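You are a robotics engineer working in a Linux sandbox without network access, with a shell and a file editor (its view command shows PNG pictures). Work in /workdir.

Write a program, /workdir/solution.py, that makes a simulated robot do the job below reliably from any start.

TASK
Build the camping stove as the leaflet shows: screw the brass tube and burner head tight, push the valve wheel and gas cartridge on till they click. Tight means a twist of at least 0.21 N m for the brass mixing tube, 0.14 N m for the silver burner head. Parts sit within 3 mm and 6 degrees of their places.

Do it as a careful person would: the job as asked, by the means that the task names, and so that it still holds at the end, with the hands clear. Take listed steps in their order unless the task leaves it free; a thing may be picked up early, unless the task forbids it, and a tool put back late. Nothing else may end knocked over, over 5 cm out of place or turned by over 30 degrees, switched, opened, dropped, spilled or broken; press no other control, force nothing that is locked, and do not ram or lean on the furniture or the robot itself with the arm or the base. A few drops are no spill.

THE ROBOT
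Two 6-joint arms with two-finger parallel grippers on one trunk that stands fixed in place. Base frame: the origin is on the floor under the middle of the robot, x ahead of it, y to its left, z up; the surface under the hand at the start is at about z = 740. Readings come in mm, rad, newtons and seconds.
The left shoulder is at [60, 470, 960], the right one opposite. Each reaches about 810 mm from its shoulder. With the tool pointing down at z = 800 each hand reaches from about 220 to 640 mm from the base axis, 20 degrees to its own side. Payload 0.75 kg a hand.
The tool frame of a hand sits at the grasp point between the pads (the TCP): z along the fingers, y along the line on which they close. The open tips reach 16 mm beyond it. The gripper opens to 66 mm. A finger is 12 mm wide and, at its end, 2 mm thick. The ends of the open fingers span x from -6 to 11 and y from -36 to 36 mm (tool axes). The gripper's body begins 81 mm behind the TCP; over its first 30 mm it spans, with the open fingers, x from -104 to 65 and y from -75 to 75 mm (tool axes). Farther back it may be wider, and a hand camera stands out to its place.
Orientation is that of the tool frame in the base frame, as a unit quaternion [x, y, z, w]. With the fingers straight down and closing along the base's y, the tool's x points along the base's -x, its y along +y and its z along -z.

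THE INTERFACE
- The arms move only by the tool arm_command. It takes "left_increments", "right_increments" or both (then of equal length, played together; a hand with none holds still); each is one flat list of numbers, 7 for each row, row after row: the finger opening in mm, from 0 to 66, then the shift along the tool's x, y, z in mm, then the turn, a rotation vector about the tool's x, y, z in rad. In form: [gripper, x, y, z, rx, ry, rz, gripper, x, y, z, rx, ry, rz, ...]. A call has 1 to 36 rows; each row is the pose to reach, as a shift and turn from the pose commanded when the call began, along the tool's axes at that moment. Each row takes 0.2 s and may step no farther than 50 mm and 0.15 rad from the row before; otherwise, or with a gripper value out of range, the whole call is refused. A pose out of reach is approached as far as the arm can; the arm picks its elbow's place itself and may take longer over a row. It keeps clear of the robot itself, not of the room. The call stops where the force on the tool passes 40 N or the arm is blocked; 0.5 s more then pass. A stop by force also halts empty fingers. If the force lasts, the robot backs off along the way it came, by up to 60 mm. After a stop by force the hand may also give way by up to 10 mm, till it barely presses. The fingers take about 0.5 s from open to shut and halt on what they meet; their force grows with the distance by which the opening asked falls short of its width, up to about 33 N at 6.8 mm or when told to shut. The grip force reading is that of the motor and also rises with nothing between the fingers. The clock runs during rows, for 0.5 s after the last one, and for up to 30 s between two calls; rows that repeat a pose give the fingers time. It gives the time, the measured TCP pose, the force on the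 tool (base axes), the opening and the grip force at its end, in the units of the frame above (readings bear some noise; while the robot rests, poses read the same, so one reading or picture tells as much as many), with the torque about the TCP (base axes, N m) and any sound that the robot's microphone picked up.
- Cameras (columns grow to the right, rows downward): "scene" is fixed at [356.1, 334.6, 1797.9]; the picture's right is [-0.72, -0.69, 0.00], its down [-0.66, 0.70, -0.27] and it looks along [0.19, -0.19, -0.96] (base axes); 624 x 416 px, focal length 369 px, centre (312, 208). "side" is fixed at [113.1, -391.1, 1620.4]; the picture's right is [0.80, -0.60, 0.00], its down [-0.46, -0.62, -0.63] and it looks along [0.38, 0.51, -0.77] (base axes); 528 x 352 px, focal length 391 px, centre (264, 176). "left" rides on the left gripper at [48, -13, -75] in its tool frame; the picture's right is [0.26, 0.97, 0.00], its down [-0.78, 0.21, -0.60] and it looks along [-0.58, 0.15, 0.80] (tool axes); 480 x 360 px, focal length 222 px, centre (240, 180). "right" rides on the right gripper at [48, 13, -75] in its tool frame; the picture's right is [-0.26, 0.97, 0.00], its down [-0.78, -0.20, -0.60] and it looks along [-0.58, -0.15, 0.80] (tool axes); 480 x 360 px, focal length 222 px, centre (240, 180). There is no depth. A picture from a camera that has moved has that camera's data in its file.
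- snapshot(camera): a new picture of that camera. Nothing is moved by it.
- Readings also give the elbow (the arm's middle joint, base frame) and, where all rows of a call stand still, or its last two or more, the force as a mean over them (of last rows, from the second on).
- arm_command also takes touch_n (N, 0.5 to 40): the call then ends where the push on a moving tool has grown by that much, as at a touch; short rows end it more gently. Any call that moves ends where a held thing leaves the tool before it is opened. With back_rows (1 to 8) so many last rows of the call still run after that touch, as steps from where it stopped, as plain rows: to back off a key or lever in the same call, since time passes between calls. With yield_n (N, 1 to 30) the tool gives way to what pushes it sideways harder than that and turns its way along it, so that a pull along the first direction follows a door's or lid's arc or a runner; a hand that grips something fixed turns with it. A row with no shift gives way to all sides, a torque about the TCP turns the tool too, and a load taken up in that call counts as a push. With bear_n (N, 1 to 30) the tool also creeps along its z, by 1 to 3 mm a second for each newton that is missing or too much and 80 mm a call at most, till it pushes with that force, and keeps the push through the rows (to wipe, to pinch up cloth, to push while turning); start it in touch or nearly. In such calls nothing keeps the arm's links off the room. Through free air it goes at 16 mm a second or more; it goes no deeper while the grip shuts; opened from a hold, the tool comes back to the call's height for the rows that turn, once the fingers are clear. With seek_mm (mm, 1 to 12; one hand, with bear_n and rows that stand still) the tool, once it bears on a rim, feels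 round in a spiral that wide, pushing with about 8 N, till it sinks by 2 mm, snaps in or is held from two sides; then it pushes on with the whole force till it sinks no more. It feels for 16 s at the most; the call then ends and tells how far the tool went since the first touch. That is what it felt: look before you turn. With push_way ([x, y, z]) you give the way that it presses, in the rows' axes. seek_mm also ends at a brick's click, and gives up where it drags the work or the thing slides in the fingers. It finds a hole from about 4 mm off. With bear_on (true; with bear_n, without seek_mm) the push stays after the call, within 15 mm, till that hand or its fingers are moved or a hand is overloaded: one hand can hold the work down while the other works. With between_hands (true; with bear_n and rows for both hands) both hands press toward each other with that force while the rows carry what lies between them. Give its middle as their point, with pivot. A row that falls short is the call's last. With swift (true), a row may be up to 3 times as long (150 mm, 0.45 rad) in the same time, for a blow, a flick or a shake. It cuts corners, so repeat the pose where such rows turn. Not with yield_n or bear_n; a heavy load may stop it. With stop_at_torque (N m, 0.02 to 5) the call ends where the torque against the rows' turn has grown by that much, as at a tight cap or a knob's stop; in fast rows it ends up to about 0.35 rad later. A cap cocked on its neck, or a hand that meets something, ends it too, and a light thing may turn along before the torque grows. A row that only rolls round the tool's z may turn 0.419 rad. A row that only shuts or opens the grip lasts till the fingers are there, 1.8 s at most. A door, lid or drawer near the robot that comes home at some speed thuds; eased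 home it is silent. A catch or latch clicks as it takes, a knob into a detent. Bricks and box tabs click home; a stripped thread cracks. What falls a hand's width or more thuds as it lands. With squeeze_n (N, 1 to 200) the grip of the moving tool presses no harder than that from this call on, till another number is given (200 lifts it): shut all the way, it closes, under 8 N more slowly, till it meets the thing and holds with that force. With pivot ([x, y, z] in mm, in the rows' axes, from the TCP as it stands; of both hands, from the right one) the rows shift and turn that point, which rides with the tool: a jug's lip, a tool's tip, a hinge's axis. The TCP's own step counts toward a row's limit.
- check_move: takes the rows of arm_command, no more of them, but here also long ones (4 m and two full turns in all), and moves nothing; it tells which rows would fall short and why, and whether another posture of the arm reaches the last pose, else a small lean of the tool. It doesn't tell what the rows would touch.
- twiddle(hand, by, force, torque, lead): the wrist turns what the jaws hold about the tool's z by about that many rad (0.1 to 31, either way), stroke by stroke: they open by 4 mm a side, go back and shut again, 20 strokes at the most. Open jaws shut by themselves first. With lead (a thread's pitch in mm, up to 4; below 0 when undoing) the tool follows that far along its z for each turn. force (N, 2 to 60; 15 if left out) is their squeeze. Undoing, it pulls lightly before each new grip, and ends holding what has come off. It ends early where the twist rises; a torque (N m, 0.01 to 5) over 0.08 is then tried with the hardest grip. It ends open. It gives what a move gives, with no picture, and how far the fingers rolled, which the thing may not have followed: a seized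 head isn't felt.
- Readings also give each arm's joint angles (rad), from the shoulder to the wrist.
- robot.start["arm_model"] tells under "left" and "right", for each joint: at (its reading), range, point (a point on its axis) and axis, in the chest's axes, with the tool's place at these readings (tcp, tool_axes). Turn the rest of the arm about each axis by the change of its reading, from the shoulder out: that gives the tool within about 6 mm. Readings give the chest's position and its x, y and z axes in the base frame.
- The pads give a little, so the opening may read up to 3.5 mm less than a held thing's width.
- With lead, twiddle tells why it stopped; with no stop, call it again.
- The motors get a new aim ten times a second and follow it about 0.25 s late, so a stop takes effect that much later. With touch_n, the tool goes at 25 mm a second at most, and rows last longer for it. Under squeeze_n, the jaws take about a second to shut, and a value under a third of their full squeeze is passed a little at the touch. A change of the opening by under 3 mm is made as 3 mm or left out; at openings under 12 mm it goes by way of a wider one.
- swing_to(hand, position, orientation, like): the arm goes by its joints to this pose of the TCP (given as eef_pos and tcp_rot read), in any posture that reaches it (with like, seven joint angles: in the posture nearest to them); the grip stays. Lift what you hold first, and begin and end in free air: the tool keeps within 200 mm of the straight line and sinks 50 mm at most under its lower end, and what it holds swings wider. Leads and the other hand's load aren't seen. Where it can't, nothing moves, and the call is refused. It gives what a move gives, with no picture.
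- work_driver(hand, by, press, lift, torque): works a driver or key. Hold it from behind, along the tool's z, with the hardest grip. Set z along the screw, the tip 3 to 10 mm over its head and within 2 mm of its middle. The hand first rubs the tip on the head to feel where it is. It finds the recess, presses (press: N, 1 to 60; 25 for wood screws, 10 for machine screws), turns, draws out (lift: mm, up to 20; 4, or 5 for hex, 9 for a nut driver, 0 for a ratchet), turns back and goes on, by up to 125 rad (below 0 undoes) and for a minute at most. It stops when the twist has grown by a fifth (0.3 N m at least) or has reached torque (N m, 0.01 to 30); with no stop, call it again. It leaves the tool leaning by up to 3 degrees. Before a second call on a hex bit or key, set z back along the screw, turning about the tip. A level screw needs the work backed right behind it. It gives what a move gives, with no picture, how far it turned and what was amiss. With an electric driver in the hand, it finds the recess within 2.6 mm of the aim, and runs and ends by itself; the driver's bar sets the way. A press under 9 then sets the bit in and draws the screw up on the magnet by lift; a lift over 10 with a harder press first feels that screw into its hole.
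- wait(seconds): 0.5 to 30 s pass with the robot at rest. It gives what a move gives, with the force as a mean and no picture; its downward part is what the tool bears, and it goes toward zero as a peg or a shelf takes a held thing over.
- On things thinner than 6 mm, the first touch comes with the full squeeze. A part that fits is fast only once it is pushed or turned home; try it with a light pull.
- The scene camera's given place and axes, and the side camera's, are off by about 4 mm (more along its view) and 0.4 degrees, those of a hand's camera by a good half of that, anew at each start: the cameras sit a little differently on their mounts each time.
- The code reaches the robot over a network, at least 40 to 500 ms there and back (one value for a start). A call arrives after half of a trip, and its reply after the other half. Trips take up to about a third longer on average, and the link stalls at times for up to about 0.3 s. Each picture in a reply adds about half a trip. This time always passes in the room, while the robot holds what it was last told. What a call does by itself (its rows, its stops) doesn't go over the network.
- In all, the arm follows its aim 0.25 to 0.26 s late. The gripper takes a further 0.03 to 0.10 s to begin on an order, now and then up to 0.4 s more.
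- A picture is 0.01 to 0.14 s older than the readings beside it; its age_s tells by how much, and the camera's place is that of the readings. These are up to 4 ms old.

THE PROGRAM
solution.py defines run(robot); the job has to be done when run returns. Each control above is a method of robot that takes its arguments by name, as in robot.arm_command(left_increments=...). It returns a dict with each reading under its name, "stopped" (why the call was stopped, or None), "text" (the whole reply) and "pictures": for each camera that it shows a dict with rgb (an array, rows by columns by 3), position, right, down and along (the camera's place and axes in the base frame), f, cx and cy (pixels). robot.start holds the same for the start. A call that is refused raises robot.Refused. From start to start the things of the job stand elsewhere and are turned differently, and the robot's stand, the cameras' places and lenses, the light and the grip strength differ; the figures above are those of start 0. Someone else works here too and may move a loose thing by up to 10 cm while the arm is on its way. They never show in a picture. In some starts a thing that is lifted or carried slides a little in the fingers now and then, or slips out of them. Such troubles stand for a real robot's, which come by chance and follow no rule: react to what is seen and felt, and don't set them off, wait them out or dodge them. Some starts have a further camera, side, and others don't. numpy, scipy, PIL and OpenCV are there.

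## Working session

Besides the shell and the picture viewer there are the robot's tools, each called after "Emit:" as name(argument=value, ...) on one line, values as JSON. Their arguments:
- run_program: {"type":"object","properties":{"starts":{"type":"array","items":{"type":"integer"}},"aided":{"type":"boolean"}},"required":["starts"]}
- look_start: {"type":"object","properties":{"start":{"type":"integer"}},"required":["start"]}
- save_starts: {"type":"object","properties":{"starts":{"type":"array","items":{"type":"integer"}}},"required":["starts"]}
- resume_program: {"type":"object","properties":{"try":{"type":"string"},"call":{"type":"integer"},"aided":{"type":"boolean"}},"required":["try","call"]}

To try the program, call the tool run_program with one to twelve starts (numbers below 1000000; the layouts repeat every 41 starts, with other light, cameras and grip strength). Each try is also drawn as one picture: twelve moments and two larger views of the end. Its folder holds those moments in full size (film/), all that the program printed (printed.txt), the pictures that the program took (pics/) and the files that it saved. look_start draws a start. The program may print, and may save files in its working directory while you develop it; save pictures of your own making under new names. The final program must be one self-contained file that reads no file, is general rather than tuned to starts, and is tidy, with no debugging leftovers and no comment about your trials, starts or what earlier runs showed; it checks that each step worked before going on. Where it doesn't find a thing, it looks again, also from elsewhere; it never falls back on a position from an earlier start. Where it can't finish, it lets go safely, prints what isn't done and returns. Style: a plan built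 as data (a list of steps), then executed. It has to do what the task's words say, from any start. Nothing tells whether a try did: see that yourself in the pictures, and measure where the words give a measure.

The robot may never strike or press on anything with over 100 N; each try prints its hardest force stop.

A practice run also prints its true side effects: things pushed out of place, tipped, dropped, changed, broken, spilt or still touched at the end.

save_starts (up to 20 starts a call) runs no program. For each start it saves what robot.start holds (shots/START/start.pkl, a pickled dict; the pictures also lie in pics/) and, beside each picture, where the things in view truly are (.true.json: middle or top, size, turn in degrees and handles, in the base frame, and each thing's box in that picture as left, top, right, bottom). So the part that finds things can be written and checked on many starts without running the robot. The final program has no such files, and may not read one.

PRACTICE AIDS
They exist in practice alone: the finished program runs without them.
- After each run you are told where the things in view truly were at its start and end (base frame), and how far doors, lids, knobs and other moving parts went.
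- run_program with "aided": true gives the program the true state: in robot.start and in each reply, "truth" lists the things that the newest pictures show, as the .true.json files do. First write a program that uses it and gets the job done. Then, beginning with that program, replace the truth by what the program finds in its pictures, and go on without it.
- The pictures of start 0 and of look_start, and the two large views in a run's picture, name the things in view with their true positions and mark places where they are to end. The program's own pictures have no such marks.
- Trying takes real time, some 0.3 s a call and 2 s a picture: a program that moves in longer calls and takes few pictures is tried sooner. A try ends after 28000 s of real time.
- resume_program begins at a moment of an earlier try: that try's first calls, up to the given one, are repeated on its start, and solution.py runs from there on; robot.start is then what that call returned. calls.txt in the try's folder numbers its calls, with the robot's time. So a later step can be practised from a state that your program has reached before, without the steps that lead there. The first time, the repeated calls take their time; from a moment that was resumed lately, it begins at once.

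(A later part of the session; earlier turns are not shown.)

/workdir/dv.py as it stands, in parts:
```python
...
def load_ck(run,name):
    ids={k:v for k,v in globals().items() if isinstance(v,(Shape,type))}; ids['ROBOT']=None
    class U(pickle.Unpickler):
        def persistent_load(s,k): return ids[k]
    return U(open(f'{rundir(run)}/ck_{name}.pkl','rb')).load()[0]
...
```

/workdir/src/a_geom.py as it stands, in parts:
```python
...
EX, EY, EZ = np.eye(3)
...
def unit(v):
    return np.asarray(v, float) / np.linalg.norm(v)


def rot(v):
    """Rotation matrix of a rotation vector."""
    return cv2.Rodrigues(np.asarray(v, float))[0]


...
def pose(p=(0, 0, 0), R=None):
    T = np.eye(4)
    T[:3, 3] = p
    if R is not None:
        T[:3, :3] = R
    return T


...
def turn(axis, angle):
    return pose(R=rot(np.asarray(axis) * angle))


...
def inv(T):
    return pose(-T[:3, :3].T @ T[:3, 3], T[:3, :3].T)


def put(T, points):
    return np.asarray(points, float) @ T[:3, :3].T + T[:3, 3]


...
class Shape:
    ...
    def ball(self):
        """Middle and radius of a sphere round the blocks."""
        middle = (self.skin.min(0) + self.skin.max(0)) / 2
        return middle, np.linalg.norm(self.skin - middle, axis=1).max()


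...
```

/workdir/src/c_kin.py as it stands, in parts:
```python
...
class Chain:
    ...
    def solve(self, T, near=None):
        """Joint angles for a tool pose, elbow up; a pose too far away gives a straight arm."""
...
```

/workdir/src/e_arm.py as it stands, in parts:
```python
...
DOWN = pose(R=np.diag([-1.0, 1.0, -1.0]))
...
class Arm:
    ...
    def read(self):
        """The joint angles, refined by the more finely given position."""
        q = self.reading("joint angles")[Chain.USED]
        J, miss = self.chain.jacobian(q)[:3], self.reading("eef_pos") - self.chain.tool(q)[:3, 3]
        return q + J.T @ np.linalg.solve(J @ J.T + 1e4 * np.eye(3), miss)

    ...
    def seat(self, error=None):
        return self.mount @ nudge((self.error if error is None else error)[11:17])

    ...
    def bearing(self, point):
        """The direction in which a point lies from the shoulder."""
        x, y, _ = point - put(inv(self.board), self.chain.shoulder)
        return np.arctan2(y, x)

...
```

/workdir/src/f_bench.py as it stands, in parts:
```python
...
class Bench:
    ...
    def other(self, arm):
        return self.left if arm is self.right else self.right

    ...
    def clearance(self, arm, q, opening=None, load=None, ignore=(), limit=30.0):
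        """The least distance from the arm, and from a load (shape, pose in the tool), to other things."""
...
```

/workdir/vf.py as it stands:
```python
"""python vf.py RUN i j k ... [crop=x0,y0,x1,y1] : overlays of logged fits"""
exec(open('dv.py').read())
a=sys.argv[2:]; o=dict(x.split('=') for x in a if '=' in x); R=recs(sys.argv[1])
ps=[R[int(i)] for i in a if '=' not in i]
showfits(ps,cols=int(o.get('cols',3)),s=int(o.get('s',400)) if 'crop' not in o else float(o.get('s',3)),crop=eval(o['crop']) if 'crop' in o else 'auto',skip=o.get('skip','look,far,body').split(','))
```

```bash
cd /workdir && grep -A70 "STEP petal 2" runs/036_start124/notes.txt | sed 's/  */ /g' | cut -c1-130 | head -90
```

```text
[1922] STEP petal 2
[1922] direct 0.1 stretch 533.62 tilt 10.0 lean 0.0
 l look n282 sup0.74 z0.8 [-0.04 -0.23 0.18 -0.05 0.01 0.02] #130
 l look n232 sup0.75 z1.5 [ 0.27 0.17 0.03 -0.04 0. -0. ] #131
[1951] pick left petal 2 gap 0.8 off [-0.07 0.8 0.04 0.37 -0. 0.01]
[1953] lifted 19.49 0.8
[1953] route 10 1
 l look n266 sup0.85 z1.6 [-0.02 -0.21 0.05 0.07 -0.06 -0.14] #132
[1963] direct 0.04 stretch 533.85 tilt 10.0 lean 0.0
 l look n255 sup0.73 z1.4 [ 0.43 -0.29 0.26 -0.02 -0.09 0.01] #133
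 l body n1520 sup0.66 z2.7 [ 1.31 -0.66 -0.54 -0.14 -0. -0.44] #133
 l dish n1032 sup0.65 z1.4 [-0. -0.1 -0.02 -0.07 0.13 0.15] #133
 l near n52 sup0.59 z2.5 [ 0.49 -0.68 -0.35 -0.07 -0.1 0.34] #133
[1971] toward [0. 0.] 20 -> [ 1.4 0.32 23.24 -0.07 -0.18 -0.09] [ 1.3 -1.7 4.5]
[1973] toward [0. 0.] 15 -> [-0.23 -0.64 15.24 0.03 -0.06 -0.14] [ 0.4 -1.1 3.6]
 l look n174 sup0.79 z0.9 [ 0.2 -0.04 0.23 0.02 0.01 -0.02] #134
 l body n1194 sup0.67 z0.8 [-0.11 -0.06 0.2 0.03 0.1 -0.12] #134
 l dish n835 sup0.66 z0.4 [-0.04 -0.03 0.04 -0.02 0.02 -0.01] #134
 l near n51 sup0.64 z0.6 [ 0.14 -0.13 -0.08 0.01 -0.11 -0.02] #134
[1978] try 0 [0. 0.] [0. 0.] [-0.54 0.29 12.33]
[1980] toward [0. 0.] 4 -> [-0.41 -0.89 6.51 0.23 -0.19 -0.16] [-4.3 2.6 6.9]
[1982] toward [0. 0.] 1 -> [-0.11 -1.04 6.46 0.21 -0.25 -0.16] [-4.5 1.8 10.7]
[1984] push 7 -> [ 0.15 -0.55 6.48 0.43 -0.31 -0.24] [-9.9 4.9 10.8]
[1987] toward [-0.41 -0.89] 21 -> [-2.84 -2.18 16.47 0.36 0.34 -0.08] [ 0.8 -0.4 -7. ]
[1987] TROUBLE the petal 2 doesn't go into its seat
CHECKPOINT petal2+ call 733
[1991] STEP petal 2
 l look n280 sup0.84 z0.9 [-0.02 -0.09 -0.01 0.04 -0.05 -0.07] #135
[1995] direct 0.03 stretch 533.76 tilt 9.79 lean 0.0
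 l look n261 sup0.73 z1.3 [ 0.37 -0.31 0.21 -0.01 -0.08 0.01] #136
 l body n1574 sup0.67 z0.9 [-0.03 0.08 -0.32 -0.03 -0.02 0.05] #136
 l dish n1041 sup0.65 z0.8 [-0. -0.03 0.01 -0.06 0.06 0.1 ] #136
 l near n51 sup0.63 z0.4 [ 0.09 -0.02 -0.02 -0.02 0.06 -0.17] #136
[2004] toward [0. 0.] 20 -> [ 0.59 -0.92 19.13 0.06 -0.17 0.09] [ 3.8 -3.7 3.5]
[2006] toward [0. 0.] 15 -> [ 0.58 -0.54 17.06 -0.27 0.02 -0.04] [-4. 2.4 3.4]
 l look n171 sup0.80 z0.7 [ 0.12 -0.07 0.13 0.02 0.01 -0.02] #137
 l body n1212 sup0.68 z0.9 [-0. -0.04 0.3 0.06 0.07 -0.11] #137
 l dish n850 sup0.66 z0.4 [-0.05 -0.03 0.03 -0.01 -0.02 -0.05] #137
 l near n51 sup0.64 z0.7 [-0.1 -0.01 -0.17 0.11 -0.13 -0.04] #137
[2008] try 0 [0. 0.] [0. 0.] [ 0.07 -0. 14.24]
[2011] toward [0. 0.] 4 -> [ 0.09 -0.79 6.4 0.14 -0.23 0.04] [ 0.3 -1.6 8.4]
[2013] toward [0. 0.] 1 -> [ 0.6 -1.2 6.19 0.05 -0.34 -0.07] [-0.7 -2.2 12.7]
[2015] push 7 -> [ 0.7 -0.61 6.3 0.53 -0.29 -0.21] [-10.9 6.2 12.9]
[2018] toward [ 0.09 -0.79] 21 -> [-1.74 -2.39 17.3 0.44 0.3 0.1 ] [-0.9 0.6 -6.9]
[2018] TROUBLE the petal 2 doesn't go into its seat
CHECKPOINT petal2++ call 748
[2022] STEP petal 2
 l look n276 sup0.84 z0.9 [-0.05 -0.09 0. 0.03 -0.06 -0.08] #138
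[2026] direct 0.03 stretch 534.0 tilt 9.72 lean 0.0
 l look n250 sup0.75 z1.2 [ 0.31 -0.31 0.21 -0.01 -0.08 -0.01] #139
 l body n1542 sup0.67 z0.7 [-0.05 -0.01 -0.15 -0.07 0. 0.13] #139
 l dish n1022 sup0.65 z0.6 [ 0.01 -0.03 -0.02 -0.05 0.04 0.07] #139
 l near n51 sup0.64 z0.3 [ 0.03 0.03 -0.12 0.02 0.04 -0.14] #139
[2034] toward [0. 0.] 20 -> [ 0.29 0.23 20.41 -0.09 -0.06 0.1 ] [ 1.1 -2.3 5.5]
[2036] toward [0. 0.] 15 -> [ 0.26 -0.35 15.48 -0.21 -0.07 0.02] [ 1.6 -2.9 4.4]
 l look n175 sup0.78 z0.6 [-0.07 0.1 0.14 0.01 -0.01 -0.03] #140
 l body n1189 sup0.67 z0.6 [-0.05 0.01 0.19 0.03 0.04 -0.09] #140
 l dish n836 sup0.65 z0.4 [-0.04 -0.03 0.01 0. -0.02 -0.06] #140
 l near n51 sup0.65 z0.5 [-0.02 -0.01 -0.15 0.09 -0.08 -0.04] #140
[2042] try 0 [0. 0.] [0. 0.] [-0.47 -0.1 12.23]
[2044] toward [0. 0.] 4 -> [ 0.27 -0.65 6.48 -0.11 -0.18 -0.19] [ 2.1 -2.3 5. ]
[2046] toward [0. 0.] 1 -> [ 0.48 -0.77 6.13 -0.04 -0.26 -0.27] [ 1.7 -3.5 9.3]
[2048] push 7 -> [ 0.4 -0.24 6.21 0.28 -0.29 -0.41] [-9.2 4.7 8.6]
[2051] toward [ 0.27 -0.65] 21 -> [-0.62 0.62 21.52 0.05 0.19 0.14] [ 0.3 0. -7.3]
[2051] TROUBLE the petal 2 doesn't go into its seat
CHECKPOINT petal2+++ call 765
[2055] STEP petal 2
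 l look n284 sup0.84 z1.0 [ 0.06 -0.15 0.02 0.04 -0.01 -0.09] #141
[2059] direct 0.03 stretch 534.07 tilt 9.67 lean 0.0
 l look n250 sup0.74 z1.1 [ 0.3 -0.25 0.16 -0.02 -0.07 0.01] #142
 l body n1542 sup0.67 z0.8 [-0.03 0.09 -0.34 -0.02 -0. 0.05] #142
 l dish n1018 sup0.65 z0.6 [ 0.03 -0.02 -0.02 -0.06 0.03 0.08] #142
 l near n51 sup0.38 z2.3 [ 0.14 -0.58 0.17 -0.33 0.14 0.42] #142
[2067] toward [0. 0.] 20 -> [ 0.67 -4.31 26.9 0.18 -0.51 -0.16] [ 5.5 -7.5 12.7]
[2070] toward [0. 0.] 15 -> [ 1.67 -5.74 26.9 -0.22 -1.3 -0.54] [-0.6 -4.7 18.4]
 l look n162 sup0.78 z0.7 [-0.09 -0.08 -0.09 0.04 0.01 -0.02] #143
 l body n1286 sup0.68 z1.5 [0.2 0.03 0.26 0.19 0.1 0. ] #143
 l dish n909 sup0.66 z0.5 [-0.04 -0.01 0.02 0.01 -0.04 -0.07] #143
 l near n51 sup0.36 z0.6 [-0.06 0.15 -0.08 0.15 0.01 0.15] #143
[2078] try 0 [0. 0.] [0. 0.] [ 0.94 -0.93 14.17]
[2080] toward [0. 0.] 4 -> [ 2.94 -2.23 14.08 -0.02 -0.96 -0.09] [-5. -4.3 26.7]
[2082] toward [0. 0.] 1 -> [ 4.19 -2.58 13.98 -0.27 -1.4 -0.14] [-4.4 -5.4 28.4]
[2084] push 7 -> [ 4.13 -0.32 14.11 0.36 -0.56 -0.04] [-10.3 2.6 19.4]
[2088] toward [ 2.94 -2.23] 21 -> [ 3.18 1.11 15.21 -0.34 0.39 0.76] [-3.5 1.3 -6.3]
[2088] TROUBLE the petal 2 doesn't go into its seat
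CHECKPOINT petal2++++ call 783
[2091] STEP petal 2
 l look n287 sup0.83 z1.1 [-0.03 -0.16 0.03 0.04 -0.03 -0.1 ] #144
[2095] direct 0.03 stretch 534.39 tilt 9.82 lean 0.0
 l look n243 sup0.70 z1.0 [ 0.25 -0.21 0.22 -0.03 -0.05 0. ] #145
```

```bash
cd /workdir && cat src/g_grasp.py
```

```text
# ---------------------------------------------------------------- choosing hands and grasps
LIFT = np.array([0, 0, 22.0])
PADS = np.array([3.0, 0, 13])
LYING = spread(1.0, 1.0, 0.2, 0.2, 0.2, 1.0)
RACKED = carried(spread(0.5, 0.3, 0.2, 4, 0.5, 1.0), shift(z=-4))


def pinch(tip, tilt, heading=0.0):
    """The tool's pose with the middle of the finger ends at tip, leaning about its closing line."""
    return pose(tip) @ turn(EZ, heading) @ turn(EY, tilt) @ DOWN @ shift(-3, 0, -16)


class Sort:
    """A sort of part: its width in the fingers, the opening and the room (mm) to take it with, its grasps as
    (tool pose in the part, cost), how many of its turns look alike, and the poses in which it may lie about.
    """

    def __init__(self, width, opening, room, grasps, turns, rests=(np.eye(4),), doubt=LYING):
        self.width, self.opening, self.room, self.rests, self.doubt = width, opening, room, rests, doubt
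        self.flat = width < 6
        self.grasps = sorted(grasps, key=lambda grasp: grasp[1])
        self.turns = [turn(EZ, 2 * np.pi * k / turns) for k in range(turns)]


def swivels(T, angles):
    return [turn(EZ, angle * DEG) @ T for angle in angles]


def round_grasps(middle, least, headings=(0.0,)):
    """Grasps across an upright round part: the pads at height middle, the ends above least."""
    grasps = []
    for tilt in np.arange(-50, 51, 10) * DEG:
        height = max(middle - 8 * np.cos(tilt), least + 6 * abs(np.sin(tilt)))
        for heading in headings:
            tip = rot(EZ * heading) @ [-5 * np.sin(tilt), 0, height]
            grasps.append((pinch(tip, tilt, heading), 6 * tilt ** 2))
    return grasps


def plate_grasps(points, tilts):
    """Grasps of a plate by its faces, with the pads at these (x, z, cost)."""
    return [(pinch((x - 6 * np.sin(tilt), 0, z - 6 * np.cos(tilt)), tilt), cost + 1.5 * tilt ** 2)
            for x, z, cost in points for tilt in np.array(tilts) * DEG]


def blind(grasp):
    """Whether the fingers hide a plate's foot from the hand's camera in this grasp."""
    foot = put(inv(grasp), [(-8, 0, 0), (8, 0, 0)]) - [48, 0, -75]
    return (np.abs(foot[:, 0] / foot[:, 2] + 0.17) > 0.22).all()


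def cartridge_grasps():
    """Grasps across the cartridge; the tool lies at right angles to it or leans along it."""
    return [(shift(z=z) @ turn(EY, np.pi / 2 + tilt) @ shift(z=-beyond) @ pinch((0, 0, 0), 0),
             ((z - 100) / 25) ** 2 + 2 * tilt ** 2 + (14 - beyond) / 4)
            for z in (100, 120, 140) for tilt in np.arange(-45, 46, 15) * DEG for beyond in (14, 9, 5, 3)]


def pot_arm_grasps():
    grasps = plate_grasps([(0, 48, 0), (0, 61, 0.5), (0, 32, 1.5)], range(-80, 81, 10))
    return grasps + [(turn(EZ, np.pi) @ G, cost) for G, cost in grasps]


def petal_grasps():
    points = [(0, 38, 0), (0, 48, 0.5), (15, 41, 1), (-15, 41, 1), (12, 28, 1.5), (-12, 28, 1.5)]
    return plate_grasps(points, range(-90, 91, 10))


SORTS = {
    DISH: Sort(54.1, 66, 3, round_grasps(9, 5.6, (0.0, np.pi)), 3, swivels(np.eye(4), range(0, 120, 5))),
    TUBE: Sort(19.6, 40, 4, round_grasps(16, 6.5), 24),
    HEAD: Sort(42.2, 60, 1.5, round_grasps(6, 2.4), 24),
    WHEEL: Sort(25, 42, 2.5, round_grasps(11, 3.5), 24),
    POT_ARM: Sort(3, 22, 6, pot_arm_grasps(), 1, doubt=RACKED),
    PETAL: Sort(2, 20, 6, petal_grasps(), 2, doubt=RACKED),
    CARTRIDGE: Sort(65, 66, 4, cartridge_grasps(), 36, swivels(shift(0, 92, 32.5) @ turn(EX, np.pi / 2), range(0, 360, 5)),
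                    spread(1, 1, 2, 0.5, 0.5, 0.01)),
}


def way_out(thing):
    """The shift that takes a part clear of what it stands on or in."""
    return LIFT[2] * thing.T[:3, 2] if SORTS[thing.shape].flat and thing.T[2, 2] > 0.8 else LIFT


class Way:
    """How a hand holds a part at some place: which of its like turns, the grasp and the posture."""

    def __init__(self, arm, place, turn, grasp, cost, q):
        self.arm, self.turn, self.grasp, self.cost, self.q = arm, turn, grasp, cost, q
        self.T, self.lean = place @ turn, np.eye(4)


def cheapest(plans):
    """The best of some plans (cost, way, way)."""
    return min(plans, key=lambda plan: plan[0], default=(np.inf, None, None))


class Planner:
    """Finds the hands, grasps and postures in which a part can be taken, passed on and set down."""

    def __init__(self, bench):
        self.bench = bench
        self.awkward = []  # (arm, posture) that couldn't be got to
        self.blocked = []  # spots of the board on which a part wouldn't come down

    def strain(self, arm, q):
        """The cost of a posture: it grows toward the ends of the arm's reach and of its joints."""
        if q is None:
            return np.inf
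        stretch = arm.chain.stretch(arm.chain.tool(q))
        room = np.minimum(q - arm.chain.low, arm.chain.high - q)[[1, 3, 4, 5]].min()
        failures = sum(hand is arm and np.abs(q - bad).max() < 0.3 for hand, bad in self.awkward)
        return (max(0, stretch - 575) / 15) ** 2 + (max(0, 0.5 - room) / 0.3) ** 2 + (max(0, 0.5 - abs(q[4])) / 0.3) ** 2 \
            + (max(0, 90 - arm.chain.elbow_room(q)) / 35) ** 2 + 0.03 * q[5] ** 2 + 0.2 * q[3] ** 2 + 2 * failures

    def way(self, arm, thing, place, turns, grasp, out, back=45):
        """The easiest way to hold a part at a place, in one of these turns, or None.

        out is the shift (board axes) that takes the part clear; the open hand leaves backward.
        """
        sort, bench = SORTS[thing.shape], self.bench
        ignore = thing, bench.other(arm)
        postures = [(S, arm.solve(place @ S @ grasp)) for S in turns]
        ways = [Way(arm, place, S, grasp, self.strain(arm, q), q) for S, q in postures if q is not None]
        best = None
        for way in sorted(ways, key=lambda way: way.cost):
            if best and way.cost >= best.cost:
                break
            tool = way.T @ grasp
            stops = [(tool @ shift(z=-far), sort.opening) for far in range(0, back + 1, 15)]
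            stops += [(pose(out * share) @ tool, sort.width) for share in (1, 0.5) if out.any()]
            room = sort.room
            for T, opening in stops:
                q = arm.solve(T, way.q)
                inside = q is not None and np.abs(q - way.q).max() < 0.7 and arm.chain.elbow_room(q) > 20
                room = bench.clearance(arm, q, opening, ignore=ignore, limit=room) if inside else 0
                if room < 1:
                    break
            else:
                way.cost += 4 * (1 - room / sort.room) ** 2
                best = way if not best or way.cost < best.cost else best
        return best

    def options(self, thing, place, out):
        """The easiest way to hold a part at a place, for each hand and grasp."""
        sort, ways = SORTS[thing.shape], {}
        for arm, (k, (grasp, cost)) in itertools.product(self.bench.arms, enumerate(sort.grasps)):
            way = self.way(arm, thing, place, sort.turns, grasp, out)
            if way:
                way.cost += cost / 2
                ways[arm, k] = way
        return ways

    def carries(self, thing, place, out):
        """The way to bring a held part to a place, if there is one; a plate may come leaning a little."""
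        key, ways = (thing.holder, None), []
        for angle in (0, 2.5, -2.5) if SORTS[thing.shape].flat else (0,):
            lean = turn(EY, angle * DEG)
            way = self.way(thing.holder, thing, place @ lean, SORTS[thing.shape].turns, inv(thing.rest), out)
            if way:
                way.cost, way.lean = way.cost + abs(angle) / 3, lean
                ways.append(way)
        return {key: min(ways, key=lambda way: way.cost)} if ways else {}

    def takes(self, thing):
        """The ways to take a part where it is."""
        if thing.holder:
            return {(thing.holder, None): Way(thing.holder, thing.T, np.eye(4), inv(thing.rest), 0, thing.holder.q)}
        return self.options(thing, thing.T, way_out(thing))

    def direct(self, takes, sets):
        """The best plan to take and set down with the same hand and grasp."""
        return cheapest((takes[key].cost + sets[key].cost, takes[key], sets[key]) for key in takes if key in sets)

    def free_spots(self, thing):
        """Free spots of the board for a part to stand on, those first that are near both shoulders."""
        arms, given = self.bench.arms, []
        others = [other for other in self.bench.things.values() if other is not thing and other.shape not in (TABLE, BOARD)]
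        spots = [shift(x, y) for x in range(-135, 136, 10) for y in range(-450, 120, 10)]
        for T in sorted(spots, key=lambda T: max(arm.distance(T[:3, 3]) for arm in arms)):
            if all(np.linalg.norm(T - S) > 25 for S in given) \
                    and all(np.linalg.norm(T[:3, 3] - spot) > 90 for spot in self.blocked) \
                    and apart(thing.shape, T @ shift(z=1), RACKS, np.eye(4), 10) >= 10 \
                    and all(apart(thing.shape, T, other.shape, other.T, 12) >= 12 for other in others):
                given.append(T)
                yield T @ turn(EZ, len(given) * 25 * DEG)

    def halt(self, thing, takes, sets):
        """The best plan to stand a part on the board on its way: (cost, way to take it, way to stand it)."""
        plans = []
        for T in self.free_spots(thing):
            there = self.options(thing, T, LIFT)
            held = self.carries(thing, T, LIFT) if thing.holder else there
            cost, take, set_down = self.direct(takes, held)
            plans.append((cost + self.direct(there, sets)[0], take, set_down))
            if len(plans) >= (5 if cheapest(plans)[0] < 8 else 15):
                break
        return cheapest(plans)

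    def meeting(self, thing, takes, sets):
        """The best plan to pass a part on in the air: (cost, way to take it, the two hands' ways there)."""
        sort, plans = SORTS[thing.shape], []
        # If a held part needs a new grasp, the other hand may keep it meanwhile.
        spare = [Way(self.bench.other(thing.holder), thing.T, np.eye(4), grasp, 8 + cost, None)
                 for grasp, cost in sort.grasps if thing.holder]
        pairs = sorted(((a, b) for a in takes.values() for b in [*sets.values(), *spare] if a.arm is not b.arm),
                       key=lambda pair: pair[0].cost + pair[1].cost)
        stages = [(0, 0, sort.width, sort.width)] + [(one, two, *openings) for far in (0, 20) for one, two, openings in (
            (0, far, (sort.width, sort.opening)), (far, 0, (sort.opening, sort.width)))]
        roomy = ((a, b, S) for a, b in pairs for S in sort.turns
                 if np.linalg.norm(put(a.grasp, PADS) - put(S @ b.grasp, PADS)) > 17
                 and all(apart(hand_shape(round(first), 30), a.grasp @ shift(z=-one),
                               hand_shape(round(second)), S @ b.grasp @ shift(z=-two), 6) >= 6
                         for one, two, first, second in stages))
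        for a, b, S in itertools.islice(roomy, 10):
            for heading, tilt in itertools.product(range(0, 360, 20), range(-60, 61, 20)):
                T = inv(a.arm.board) @ shift(370, 0, 950) @ turn(EZ, heading * DEG) @ turn(EY, tilt * DEG)
                ways = [Way(way.arm, T, U, way.grasp, 0, way.arm.solve(T @ U @ way.grasp))
                        for way, U in ((a, np.eye(4)), (b, S))]
                cost = a.cost + b.cost
                for way in ways:
                    along = (way.T @ way.grasp)[:3, 2]
                    cost += self.strain(way.arm, way.q) + 3 * max(0, along[2] + 0.4)
                    cost += 3 * max(0, along[1] * np.sign(way.arm.chain.shoulder[1]) + 0.3)
                plans.append((cost, a, ways))
        return cheapest(plans)

    def stroke(self, thing):
        """The best plan to turn a round part: (cost, way at the start of a stroke, angle of the stroke)."""
        sort, plans = SORTS[thing.shape], []
        place, step = pose(thing.T[:3, 3]), 2 * np.pi / len(sort.turns)
        for arm, (grasp, cost) in itertools.product(self.bench.arms, sort.grasps):
            if cheapest(plans)[0] < cost + 2:
                continue
            ways = [self.way(arm, thing, place, [S], grasp, np.zeros(3), back=15) for S in sort.turns]
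            for first, way in enumerate(ways):
                run = [way]
                while way and len(run) < 12:
                    after = ways[first - len(run)]
                    if not after or np.abs(after.q - run[-1].q).max() > 0.6:
                        break
                    run.append(after)
                    angle = step * (len(run) - 1)
                    plans.append((cost + 6 / angle + max(way.cost for way in run), run[0], angle))
        return cheapest(plans)
```

```bash
cd /workdir && python vf.py 036_start124 131 132 133 134 137 143 crop=120,60,360,300 s=2 cols=3 skip=look,far,body,dish
```

```text
(no output)
```

View /workdir/v/a.png

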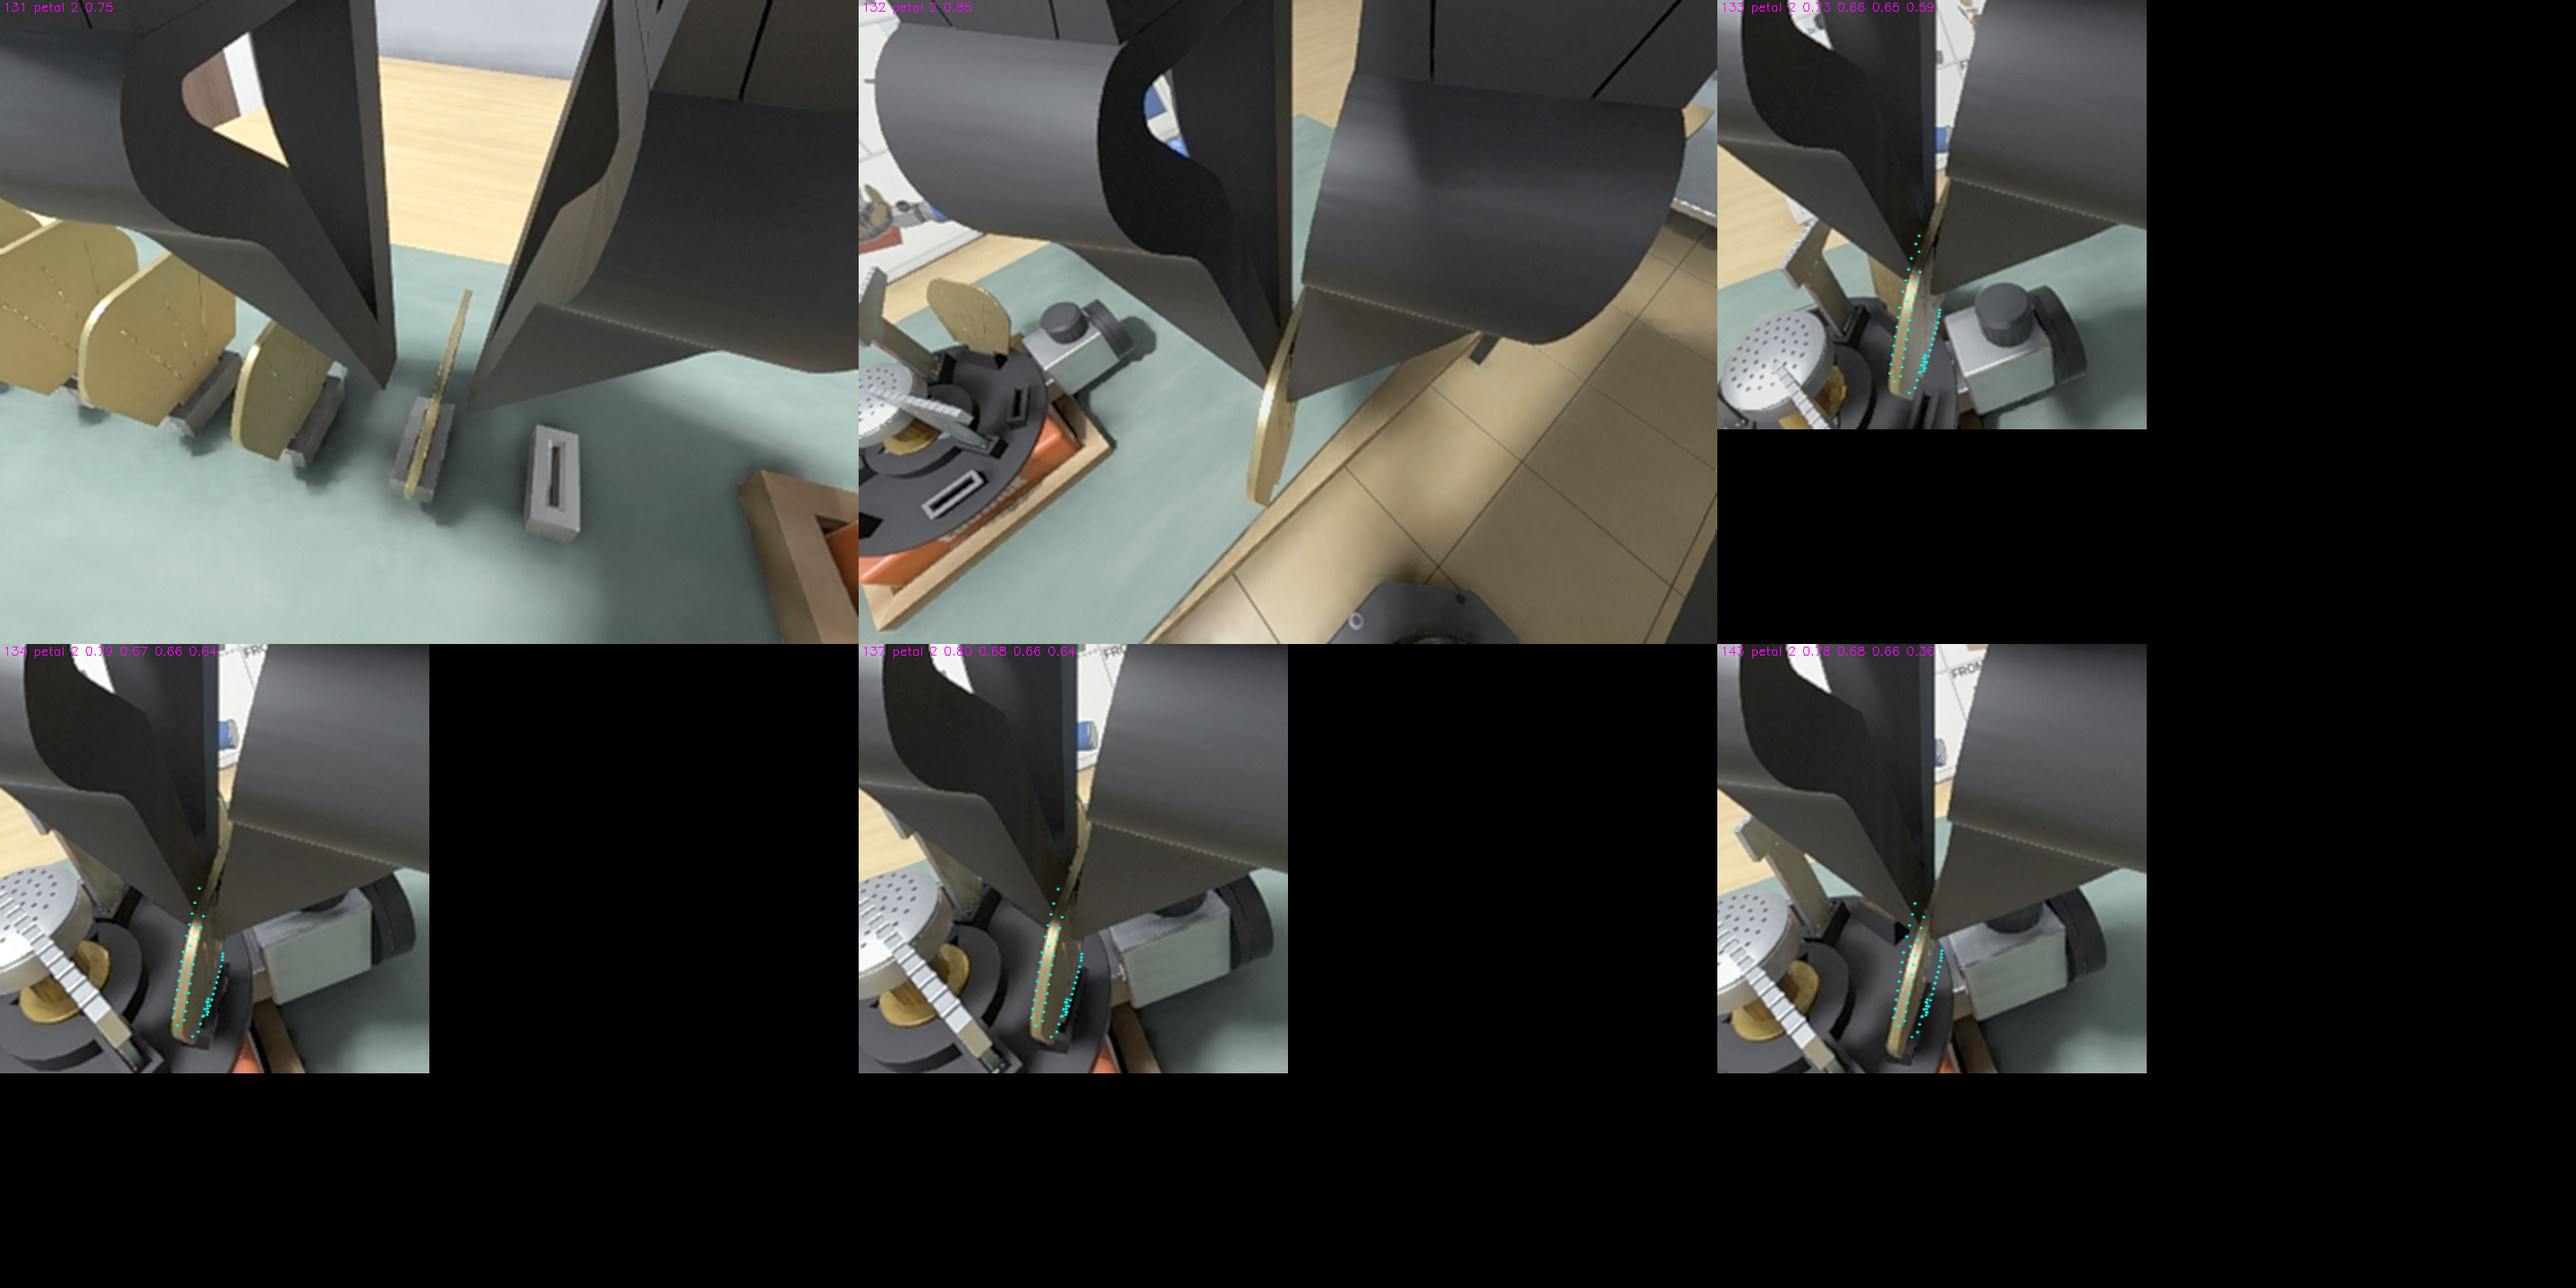

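```bash
cd /workdir && cat dv.py && cat src/c_kin.py && cat > t30.py <<'E'
exec(open('dv.py').read())
for run,ck in (('036_start128','petal3+'),('036_start124','petal2+'),('036_start162','potarm3+')):
    W=load_ck(run,ck); B=W.bench
    arm=[a for a in B.arms if a.held][0]; thing=arm.held; other=B.other(arm)
    point=put(inv(arm.board),(340,arm.chain.shoulder[1]/8,950))
    T=pose(point)@turn(EZ,arm.bearing(point))@DOWN; arm.q=arm.solve(T)
    p=put(thing.T,thing.shape.ball[0]); print(run,arm.side,p,arm.q)
    for farther in (0,60):
      for more in np.arange(0,1.1,.2):
        heading,tilt,distance=other.bearing(p),.2+more,190+farther
        R = rot(EZ * heading) @ rot(EY * -tilt) @ np.diag([-1.0, 1.0, -1.0])
        offset = put(other.seat(), unit([0, (100 - 180) / 222, 1]) * distance)
        Tt=pose(p - R @ offset, R); q=other.solve(Tt)
        print(farther,round(more,1),q, q is not None and B.clearance(other,q), other.chain.solve(other.board@Tt))
E
OMP_NUM_THREADS=1 python t30.py 2>&1 | cut -c1-170 | head -42
```

```text
"""offline helpers, second generation"""
import json, pickle, glob, sys, time
for f in sorted(glob.glob('/workdir/src/[a-k]_*.py')): exec(open(f).read())
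_s=open('/workdir/dev.py').read(); exec(_s[_s.index('def loadpic'):_s.index('def fitpix')])
_s=open('/workdir/ba.py').read(); exec(_s[_s.index('MOUNT='):])
np.set_printoptions(precision=2,suppress=True,linewidth=170)
def TRACE(*a): pass
def rundir(run): return sorted(glob.glob(f'/workdir/runs/{run}*'))[-1]
def recs(run,tags=None):
    out=[]
    for i,r in enumerate(pickle.load(open(rundir(run)+'/log.pkl','rb'))):
        if tags is None or any(r['tag'].startswith(t) for t in tags):
            h,w=r['rgb'].shape[:2]
            p=Picture(dict(rgb=r['rgb'],f=r['f'],cx=w/2,cy=h/2,right=EX,down=EY,along=EZ,position=(0,0,0))); p.__dict__.update({k:v for k,v in r.items() if k not in('rgb','f')}); p.i=i; out.append(p)
    return out
def hands(p): return [(finger_shape(round(p.gap)),inv(p.cam)@p.tool,2.5)]
def label(im,t): cv2.putText(im,t,(3,12),0,.45,(255,0,255),1); return im
def showfits(ps,cols=4,s=400,crop='auto',out='/workdir/v/a.png',skip=('look',),gamma=.7):
    ims=[]
    for p in ps:
        sets=[(f[2],COL[i%5]) for i,f in enumerate(p.fits) if f[0] not in skip and len(f[2])]
        ims.append(label(draw(p,sets,s,crop if sets else None,gamma=gamma),f'{p.i} {p.tag} '+' '.join(f'{f[3]:.2f}' for f in p.fits)))
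    tile(ims,cols,out)
def load_ck(run,name):
    ids={k:v for k,v in globals().items() if isinstance(v,(Shape,type))}; ids['ROBOT']=None
    class U(pickle.Unpickler):
        def persistent_load(s,k): return ids[k]
    return U(open(f'{rundir(run)}/ck_{name}.pkl','rb')).load()[0]
def NOTE(*a): pass


# ---------------------------------------------------------------- kinematics
class Chain:
    """One arm: waist, shoulder, elbow, forearm roll, wrist bend, wrist roll."""

    USED = [0, 1, 3, 4, 5, 6]
    CRANK = 0.196  # the upper arm leans forward by this at a reading of zero

    def __init__(self, start, side):
        model = start["arm_model"][side]
        points = np.array(model["point"])
        self.shoulder = np.array(start["chest position"]).round() + points[1]
        self.upper = np.linalg.norm(points[3] - points[1])
        self.fore = np.linalg.norm(points[5] - points[3])
        self.hand = np.linalg.norm(model["tcp"] - points[5])
        mirror = np.sign(model["axis"][0][2])
        self.signs = np.array([mirror, 1, 1, mirror, 1, mirror])
        self.low, self.high = np.array(model["range"])[self.USED].T

    def frames(self, q):
        """The frames of the six joints (each turned by its joint) and of the tool."""
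        a = q * self.signs
        steps = [(self.shoulder, EZ), ((0, 0, 0), EY),
                 (self.upper * np.array([np.sin(self.CRANK), 0, np.cos(self.CRANK)]), EY),
                 ((0, 0, self.fore), EZ), ((0, 0, 0), EY), ((0, 0, 0), EZ)]
        T, out = np.eye(4), []
        for (offset, axis), angle in zip(steps, a):
            T = T @ pose(offset, rot(axis * angle))
            out.append(T)
        return out + [T @ shift(z=self.hand)]

    def tool(self, q):
        return self.frames(q)[-1]

    def jacobian(self, q):
        """Shift of the TCP and turn of the tool (base axes) for each joint."""
        frames = self.frames(q)
        axes = np.array([F[:3, k] * s for F, k, s in zip(frames, (2, 1, 1, 2, 1, 2), self.signs)])
        levers = frames[-1][:3, 3] - np.array([F[:3, 3] for F in frames[:6]])
        return np.vstack([np.cross(axes, levers).T, axes.T])

    def torques(self, q):
        """The torques of the arm's own weight on shoulder and elbow (N m)."""
        frames = self.frames(q)
        reach = np.array([(put(frames[k], (0, 0, z)) - self.shoulder) @ frames[0][:3, 0]
                          for k, z in ((1, 150), (2, 100), (5, 70), (2, 0))])
        return 0.0095 * np.array([reach[:3].sum(), reach[1:3].sum() - 2 * reach[3]])

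    def stretch(self, T):
        """Distance from the shoulder to the wrist."""
        return np.linalg.norm(T[:3, 3] - self.hand * T[:3, 2] - self.shoulder)

    def elbow_room(self, q):
        """How far the wrist keeps from the robot's trunk (mm)."""
        x, y, z = self.frames(q)[4][:3, 3] - self.shoulder
        return min(np.hypot(x, y) - 200, max(x - 120, z - 80))

    def easy(self, q):
        """Whether a posture keeps well off the joints' ends, the trunk and the arm's singular postures."""
        inside = (q > self.low + 0.06).all() and (q < self.high - 0.06).all()
        return inside and q[4] > 0.12 and q[2] > 0.4 and self.elbow_room(q) > 0

    def solve(self, T, near=None):
        """Joint angles for a tool pose, elbow up; a pose too far away gives a straight arm."""
        w = T[:3, 3] - self.hand * T[:3, 2] - self.shoulder
        d = np.linalg.norm(w)
        bend = np.arccos(np.clip((d * d - self.upper ** 2 - self.fore ** 2) / (2 * self.upper * self.fore), -1, 1))
        lean = np.arccos(w[2] / d) - np.arctan2(self.fore * np.sin(bend), self.upper + self.fore * np.cos(bend))
        waist = np.arctan2(w[1], w[0])
        M = (rot(EZ * waist) @ rot(EY * (lean + bend))).T @ T[:3, :3]
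        wrist = [np.arctan2(M[1, 2], M[0, 2]), np.arccos(np.clip(M[2, 2], -1, 1)), np.arctan2(M[2, 1], -M[2, 0])]
        q = np.r_[waist, lean - self.CRANK, bend + self.CRANK, wrist] * self.signs
        if near is not None:
            if abs(wrap(q[3] - near[3])) > np.pi / 2:
                q[3:] = q[3] + np.pi, -q[4], q[5] + np.pi
            q = near + wrap(q - near)
        return q
036_start128 left [-178.19 -107.69  172.54] [ 0.96  0.54  1.17 -0.03  1.47 -0.14]
0 0.0 [ 1.08  0.76  0.49  0.04  1.67 -0.02] -50.73115584599525 [ 1.09  0.77  0.48 -0.    1.69  0.  ]
0 0.2 [ 1.08  0.43  1.13  0.04  1.16 -0.02] -45.538105237870695 [ 1.09  0.43  1.14 -0.    1.18  0.  ]
0 0.4 [ 1.08  0.25  1.51  0.04  0.77 -0.03] -36.46881426865494 [ 1.09  0.25  1.51 -0.    0.78  0.  ]
0 0.6 [ 1.07  0.14  1.8   0.06  0.39 -0.04] -21.314706077733746 [ 1.09  0.14  1.8  -0.    0.4   0.  ]
0 0.8 None False [ 1.09  0.1   2.04 -0.15  0.01  0.15]
0 1.0 None False [ 1.09  0.14  2.21 -3.14  0.41  3.14]
60 0.0 [ 1.09  0.68  0.45  0.04  1.79 -0.01] -30.638559578324674 [ 1.1   0.7   0.43 -0.    1.82  0.01]
60 0.2 [ 1.09  0.29  1.2   0.04  1.24 -0.01] -19.08152964545158 [ 1.1   0.29  1.2  -0.    1.25  0.01]
60 0.4 [ 1.09  0.07  1.61  0.04  0.84 -0.01] -3.5098675646903246 [ 1.1   0.07  1.62 -0.01  0.85  0.02]
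60 0.6 [ 1.09 -0.06  1.94  0.03  0.44 -0.01] 13.399535176543466 [ 1.11 -0.06  1.95 -0.03  0.45  0.03]
60 0.8 None False [ 1.11 -0.1   2.22 -0.5   0.03  0.51]
60 1.0 None False [ 1.11 -0.03  2.42 -3.1   0.45  3.11]
036_start124 left [-184.22 -116.88  182.16] [ 0.93  0.53  1.14  0.07  1.5  -0.04]
0 0.0 [ 1.11  0.74  0.51 -0.03  1.66  0.01] -50.7198638580997 [ 1.09  0.74  0.54 -0.    1.66  0.  ]
0 0.2 [ 1.11  0.41  1.16 -0.03  1.15  0.01] -45.44769367781866 [ 1.09  0.41  1.16 -0.    1.17  0.  ]
0 0.4 [ 1.11  0.23  1.53 -0.04  0.76  0.02] -35.29546588040133 [ 1.09  0.24  1.53 -0.    0.77  0.  ]
0 0.6 [ 1.11  0.12  1.82 -0.05  0.38  0.03] -18.355013849289236 [ 1.09  0.13  1.82 -0.    0.39  0.01]
0 0.8 None False [ 1.09  0.09  2.05 -2.22  0.    2.22]
0 1.0 None False [ 1.09  0.14  2.22 -3.13  0.42  3.14]
60 0.0 [ 1.12  0.67  0.45 -0.03  1.79  0.02] -27.49984092527662 [ 1.1   0.66  0.49 -0.    1.79  0.01]
60 0.2 [ 1.12  0.27  1.21 -0.04  1.23  0.02] -18.204942215938416 [ 1.1   0.27  1.22 -0.01  1.25  0.01]
60 0.4 [ 1.12  0.06  1.63 -0.04  0.83  0.03] -0.4758566601266381 [ 1.11  0.06  1.63 -0.01  0.84  0.02]
60 0.6 [ 1.13 -0.08  1.96 -0.07  0.43  0.06] 13.685097973736418 [ 1.11 -0.07  1.96 -0.03  0.44  0.04]
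60 0.8 None False [ 1.11 -0.11  2.23 -0.69  0.03  0.7 ]
60 1.0 None False [ 1.11 -0.03  2.43 -3.1   0.46  3.11]
036_start162 right [-182.04  -88.88  191.68] [ 0.97  0.53  1.18 -0.    1.44  0.09]
0 0.0 None False [ 1.09  0.88  0.2  -0.    1.87  0.  ]
0 0.2 [ 1.09  0.43  1.08 -0.03  1.26 -0.01] -38.940770437755674 [ 1.09  0.42  1.07 -0.    1.24  0.  ]
0 0.4 [ 1.08  0.24  1.48 -0.02  0.86 -0.02] -37.62394039792785 [ 1.09  0.23  1.47 -0.    0.84  0.  ]
0 0.6 [ 1.08  0.12  1.78  0.01  0.47 -0.06] -28.936008548060684 [ 1.09  0.11  1.77 -0.    0.46  0.  ]
0 0.8 None False [ 1.09  0.06  2.01 -0.    0.07  0.01]
0 1.0 None False [ 1.09  0.09  2.19 -3.14  0.34  3.14]
60 0.0 None False [ 1.1   0.78  0.2  -0.    1.96  0.01]
60 0.2 [ 1.09  0.3   1.13 -0.04  1.34  0.  ] -0.9078217216513735 [ 1.1   0.29  1.12 -0.    1.33  0.01]
60 0.4 [ 1.09  0.07  1.58 -0.03  0.92 -0.01] -6.948648431595899 [ 1.1   0.06  1.57 -0.01  0.91  0.01]
60 0.6 [ 1.09 -0.08  1.92 -0.    0.53 -0.03] 5.784830970654411 [ 1.1  -0.08  1.91 -0.02  0.52  0.03]
60 0.8 None False [ 1.11 -0.15  2.19 -0.13  0.1   0.14]
60 1.0 None False [ 1.11 -0.09  2.4  -3.1   0.37  3.1 ]
```

```bash
cd /workdir && for n in 128 127; do grep -A60 "STEP cartridge" runs/036_start$n/notes.txt | grep -v " look " | sed 's/  */ /g' | cut -c1-150 | head -30; done
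```

```text
[1931] STEP cartridge
 - board n894 sup0.68 z0.1 [-0.02 -0.06 0.04 0. -0. -0.01] #158
 - board n597 sup0.65 z0.2 [0.58 0.22 0. 0. 0. 0. ] #159
 r cartridge n218 sup0.85 z1.1 [-0.4 -0.33 1.45 -0.36 -0.1 -0. ] #160
[1954] direct 6.08 stretch 518.47 tilt 60.0 lean 0.0
 r cartridge n283 sup0.80 z0.7 [ 0.25 0.04 -0.46 -0.11 -0.37 -0. ] #161
 r cartridge n270 sup0.80 z0.3 [-0.17 0.11 -0.34 -0.02 -0.05 0. ] #162
 r cartridge n257 sup0.80 z0.4 [ 0.2 -0.38 -0.17 -0.03 0. 0. ] #163
[1978] pick right cartridge gap 64.6 off [ 0.01 -0.46 -0.45 0.2 -0.06 -0.05]
 !! call 842 arm_command t=1979.4 ['stopped in row 4 (right hand): the force on the tool passed its limit at 40 N (the readings are from after the sto
[1979] TROUBLE the right hand was stopped: stopped in row 4 (right hand): the force on the tool passed its limit at 40 N (the readings are from after 
 !! call 844 arm_command t=1982.3 ['stopped in row 6 (right hand): the force on the tool passed its limit at 40 N (the readings are from after the sto
CHECKPOINT cartridge+ call 844
[1982] STEP cartridge
[1982] direct 0.27 stretch 518.62 tilt 59.93 lean 0.0
 !! call 845 arm_command t=1986.2 ['stopped in row 3 (right hand): the force on the tool passed its limit at 40 N (the readings are from after the sto
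[1986] TROUBLE the right hand was stopped: stopped in row 3 (right hand): the force on the tool passed its limit at 40 N (the readings are from after 
 !! call 847 arm_command t=1989.4 ['stopped in row 8 (right hand): the force on the tool passed its limit at 40 N (the readings are from after the sto
CHECKPOINT cartridge++ call 847
[1989] STEP cartridge
[1989] direct 1.1 stretch 573.32 tilt 59.93 lean 0.0
 !! call 848 arm_command t=1993.7 ['stopped in row 5 (right hand): the force on the tool passed its limit at 40 N (the readings are from after the sto
[1994] TROUBLE the right hand was stopped: stopped in row 5 (right hand): the force on the tool passed its limit at 40 N (the readings are from after 
 !! call 850 arm_command t=1998.0 ['stopped in row 13 (right hand): the force on the tool passed its limit at 40 N (the readings are from after the st
CHECKPOINT cartridge+++ call 850
[1998] STEP cartridge
[1998] direct 2.27 stretch 518.61 tilt 59.93 lean 0.0
 !! call 851 arm_command t=2002.2 ['stopped in row 5 (right hand): the force on the tool passed its limit at 40 N (the readings are from after the sto
[2002] TROUBLE the right hand was stopped: stopped in row 5 (right hand): the force on the tool passed its limit at 40 N (the readings are from after 
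 !! call 853 arm_command t=2006.3 ['stopped in row 12 (right hand): the force on the tool passed its limit at 40 N (the readings are from after the st
[2613] STEP cartridge
 - board n920 sup0.69 z0.2 [ 0.01 -0.04 0.06 0. -0. 0.03] #178
 - board n648 sup0.74 z0.3 [ 0.54 -0.01 -0.01 -0. -0. -0.08] #179
 r cartridge n253 sup0.85 z1.0 [-0.33 0.92 -0.21 -0.19 -0.11 -0. ] #180
[2648] direct 4.24 stretch 525.3 tilt 75.0 lean 0.0
 r cartridge n185 sup0.81 z0.7 [ 0.07 -0.13 1.21 -0.14 0.09 -0. ] #181
 r cartridge n160 sup0.80 z0.4 [-0.34 0.1 -0. -0.05 -0.02 -0. ] #182
 r cartridge n162 sup0.75 z0.2 [ 0.05 0.06 -0.29 0.03 -0.08 -0. ] #183
[2679] pick right cartridge gap 65.0 off [ 0.06 0.13 -1.1 -0.04 0.16 -0.32]
[2681] haul [ 23.5 15.3 -15.3] [ 110.68 -242.33 50.34] 581.32
[2684] haul [15.3 9.7 -4.2] [ 111.12 -241.41 50.11] 581.28
 !! call 989 arm_command t=2686.6 ['stopped in row 4 (right hand): the force on the tool passed its limit at 40 N (the readings are from after the sto
[2687] TROUBLE the right hand was stopped: stopped in row 4 (right hand): the force on the tool passed its limit at 40 N (the readings are from after 
 !! call 991 arm_command t=2689.9 ['stopped in row 7 (right hand): the force on the tool passed its limit at 40 N (the readings are from after the sto
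CHECKPOINT cartridge+ call 991
[2690] STEP cartridge
[2690] direct 0.14 stretch 525.08 tilt 75.16 lean 0.0
 !! call 992 arm_command t=2693.6 ['stopped in row 5 (right hand): the force on the tool passed its limit at 40 N (the readings are from after the sto
[2694] TROUBLE the right hand was stopped: stopped in row 5 (right hand): the force on the tool passed its limit at 40 N (the readings are from after 
 !! call 994 arm_command t=2698.2 ['stopped in row 12 (right hand): the force on the tool passed its limit at 40 N (the readings are from after the st
CHECKPOINT cartridge++ call 994
[2698] STEP cartridge
[2698] direct 1.06 stretch 475.83 tilt 75.16 lean 0.0
 !! call 995 arm_command t=2702.5 ['stopped in row 6 (right hand): the force on the tool passed its limit at 40 N (the readings are from after the sto
[2702] TROUBLE the right hand was stopped: stopped in row 6 (right hand): the force on the tool passed its limit at 40 N (the readings are from after 
 !! call 997 arm_command t=2706.0 ['stopped in row 8 (right hand): the force on the tool passed its limit at 40 N (the readings are from after the sto
CHECKPOINT cartridge+++ call 997
[2706] STEP cartridge
[2706] direct 1.67 stretch 584.39 tilt 75.16 lean 0.0
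 !! call 998 arm_command t=2709.6 ['stopped in row 3 (right hand): the force on the tool passed its limit at 40 N (the readings are from after the sto
```

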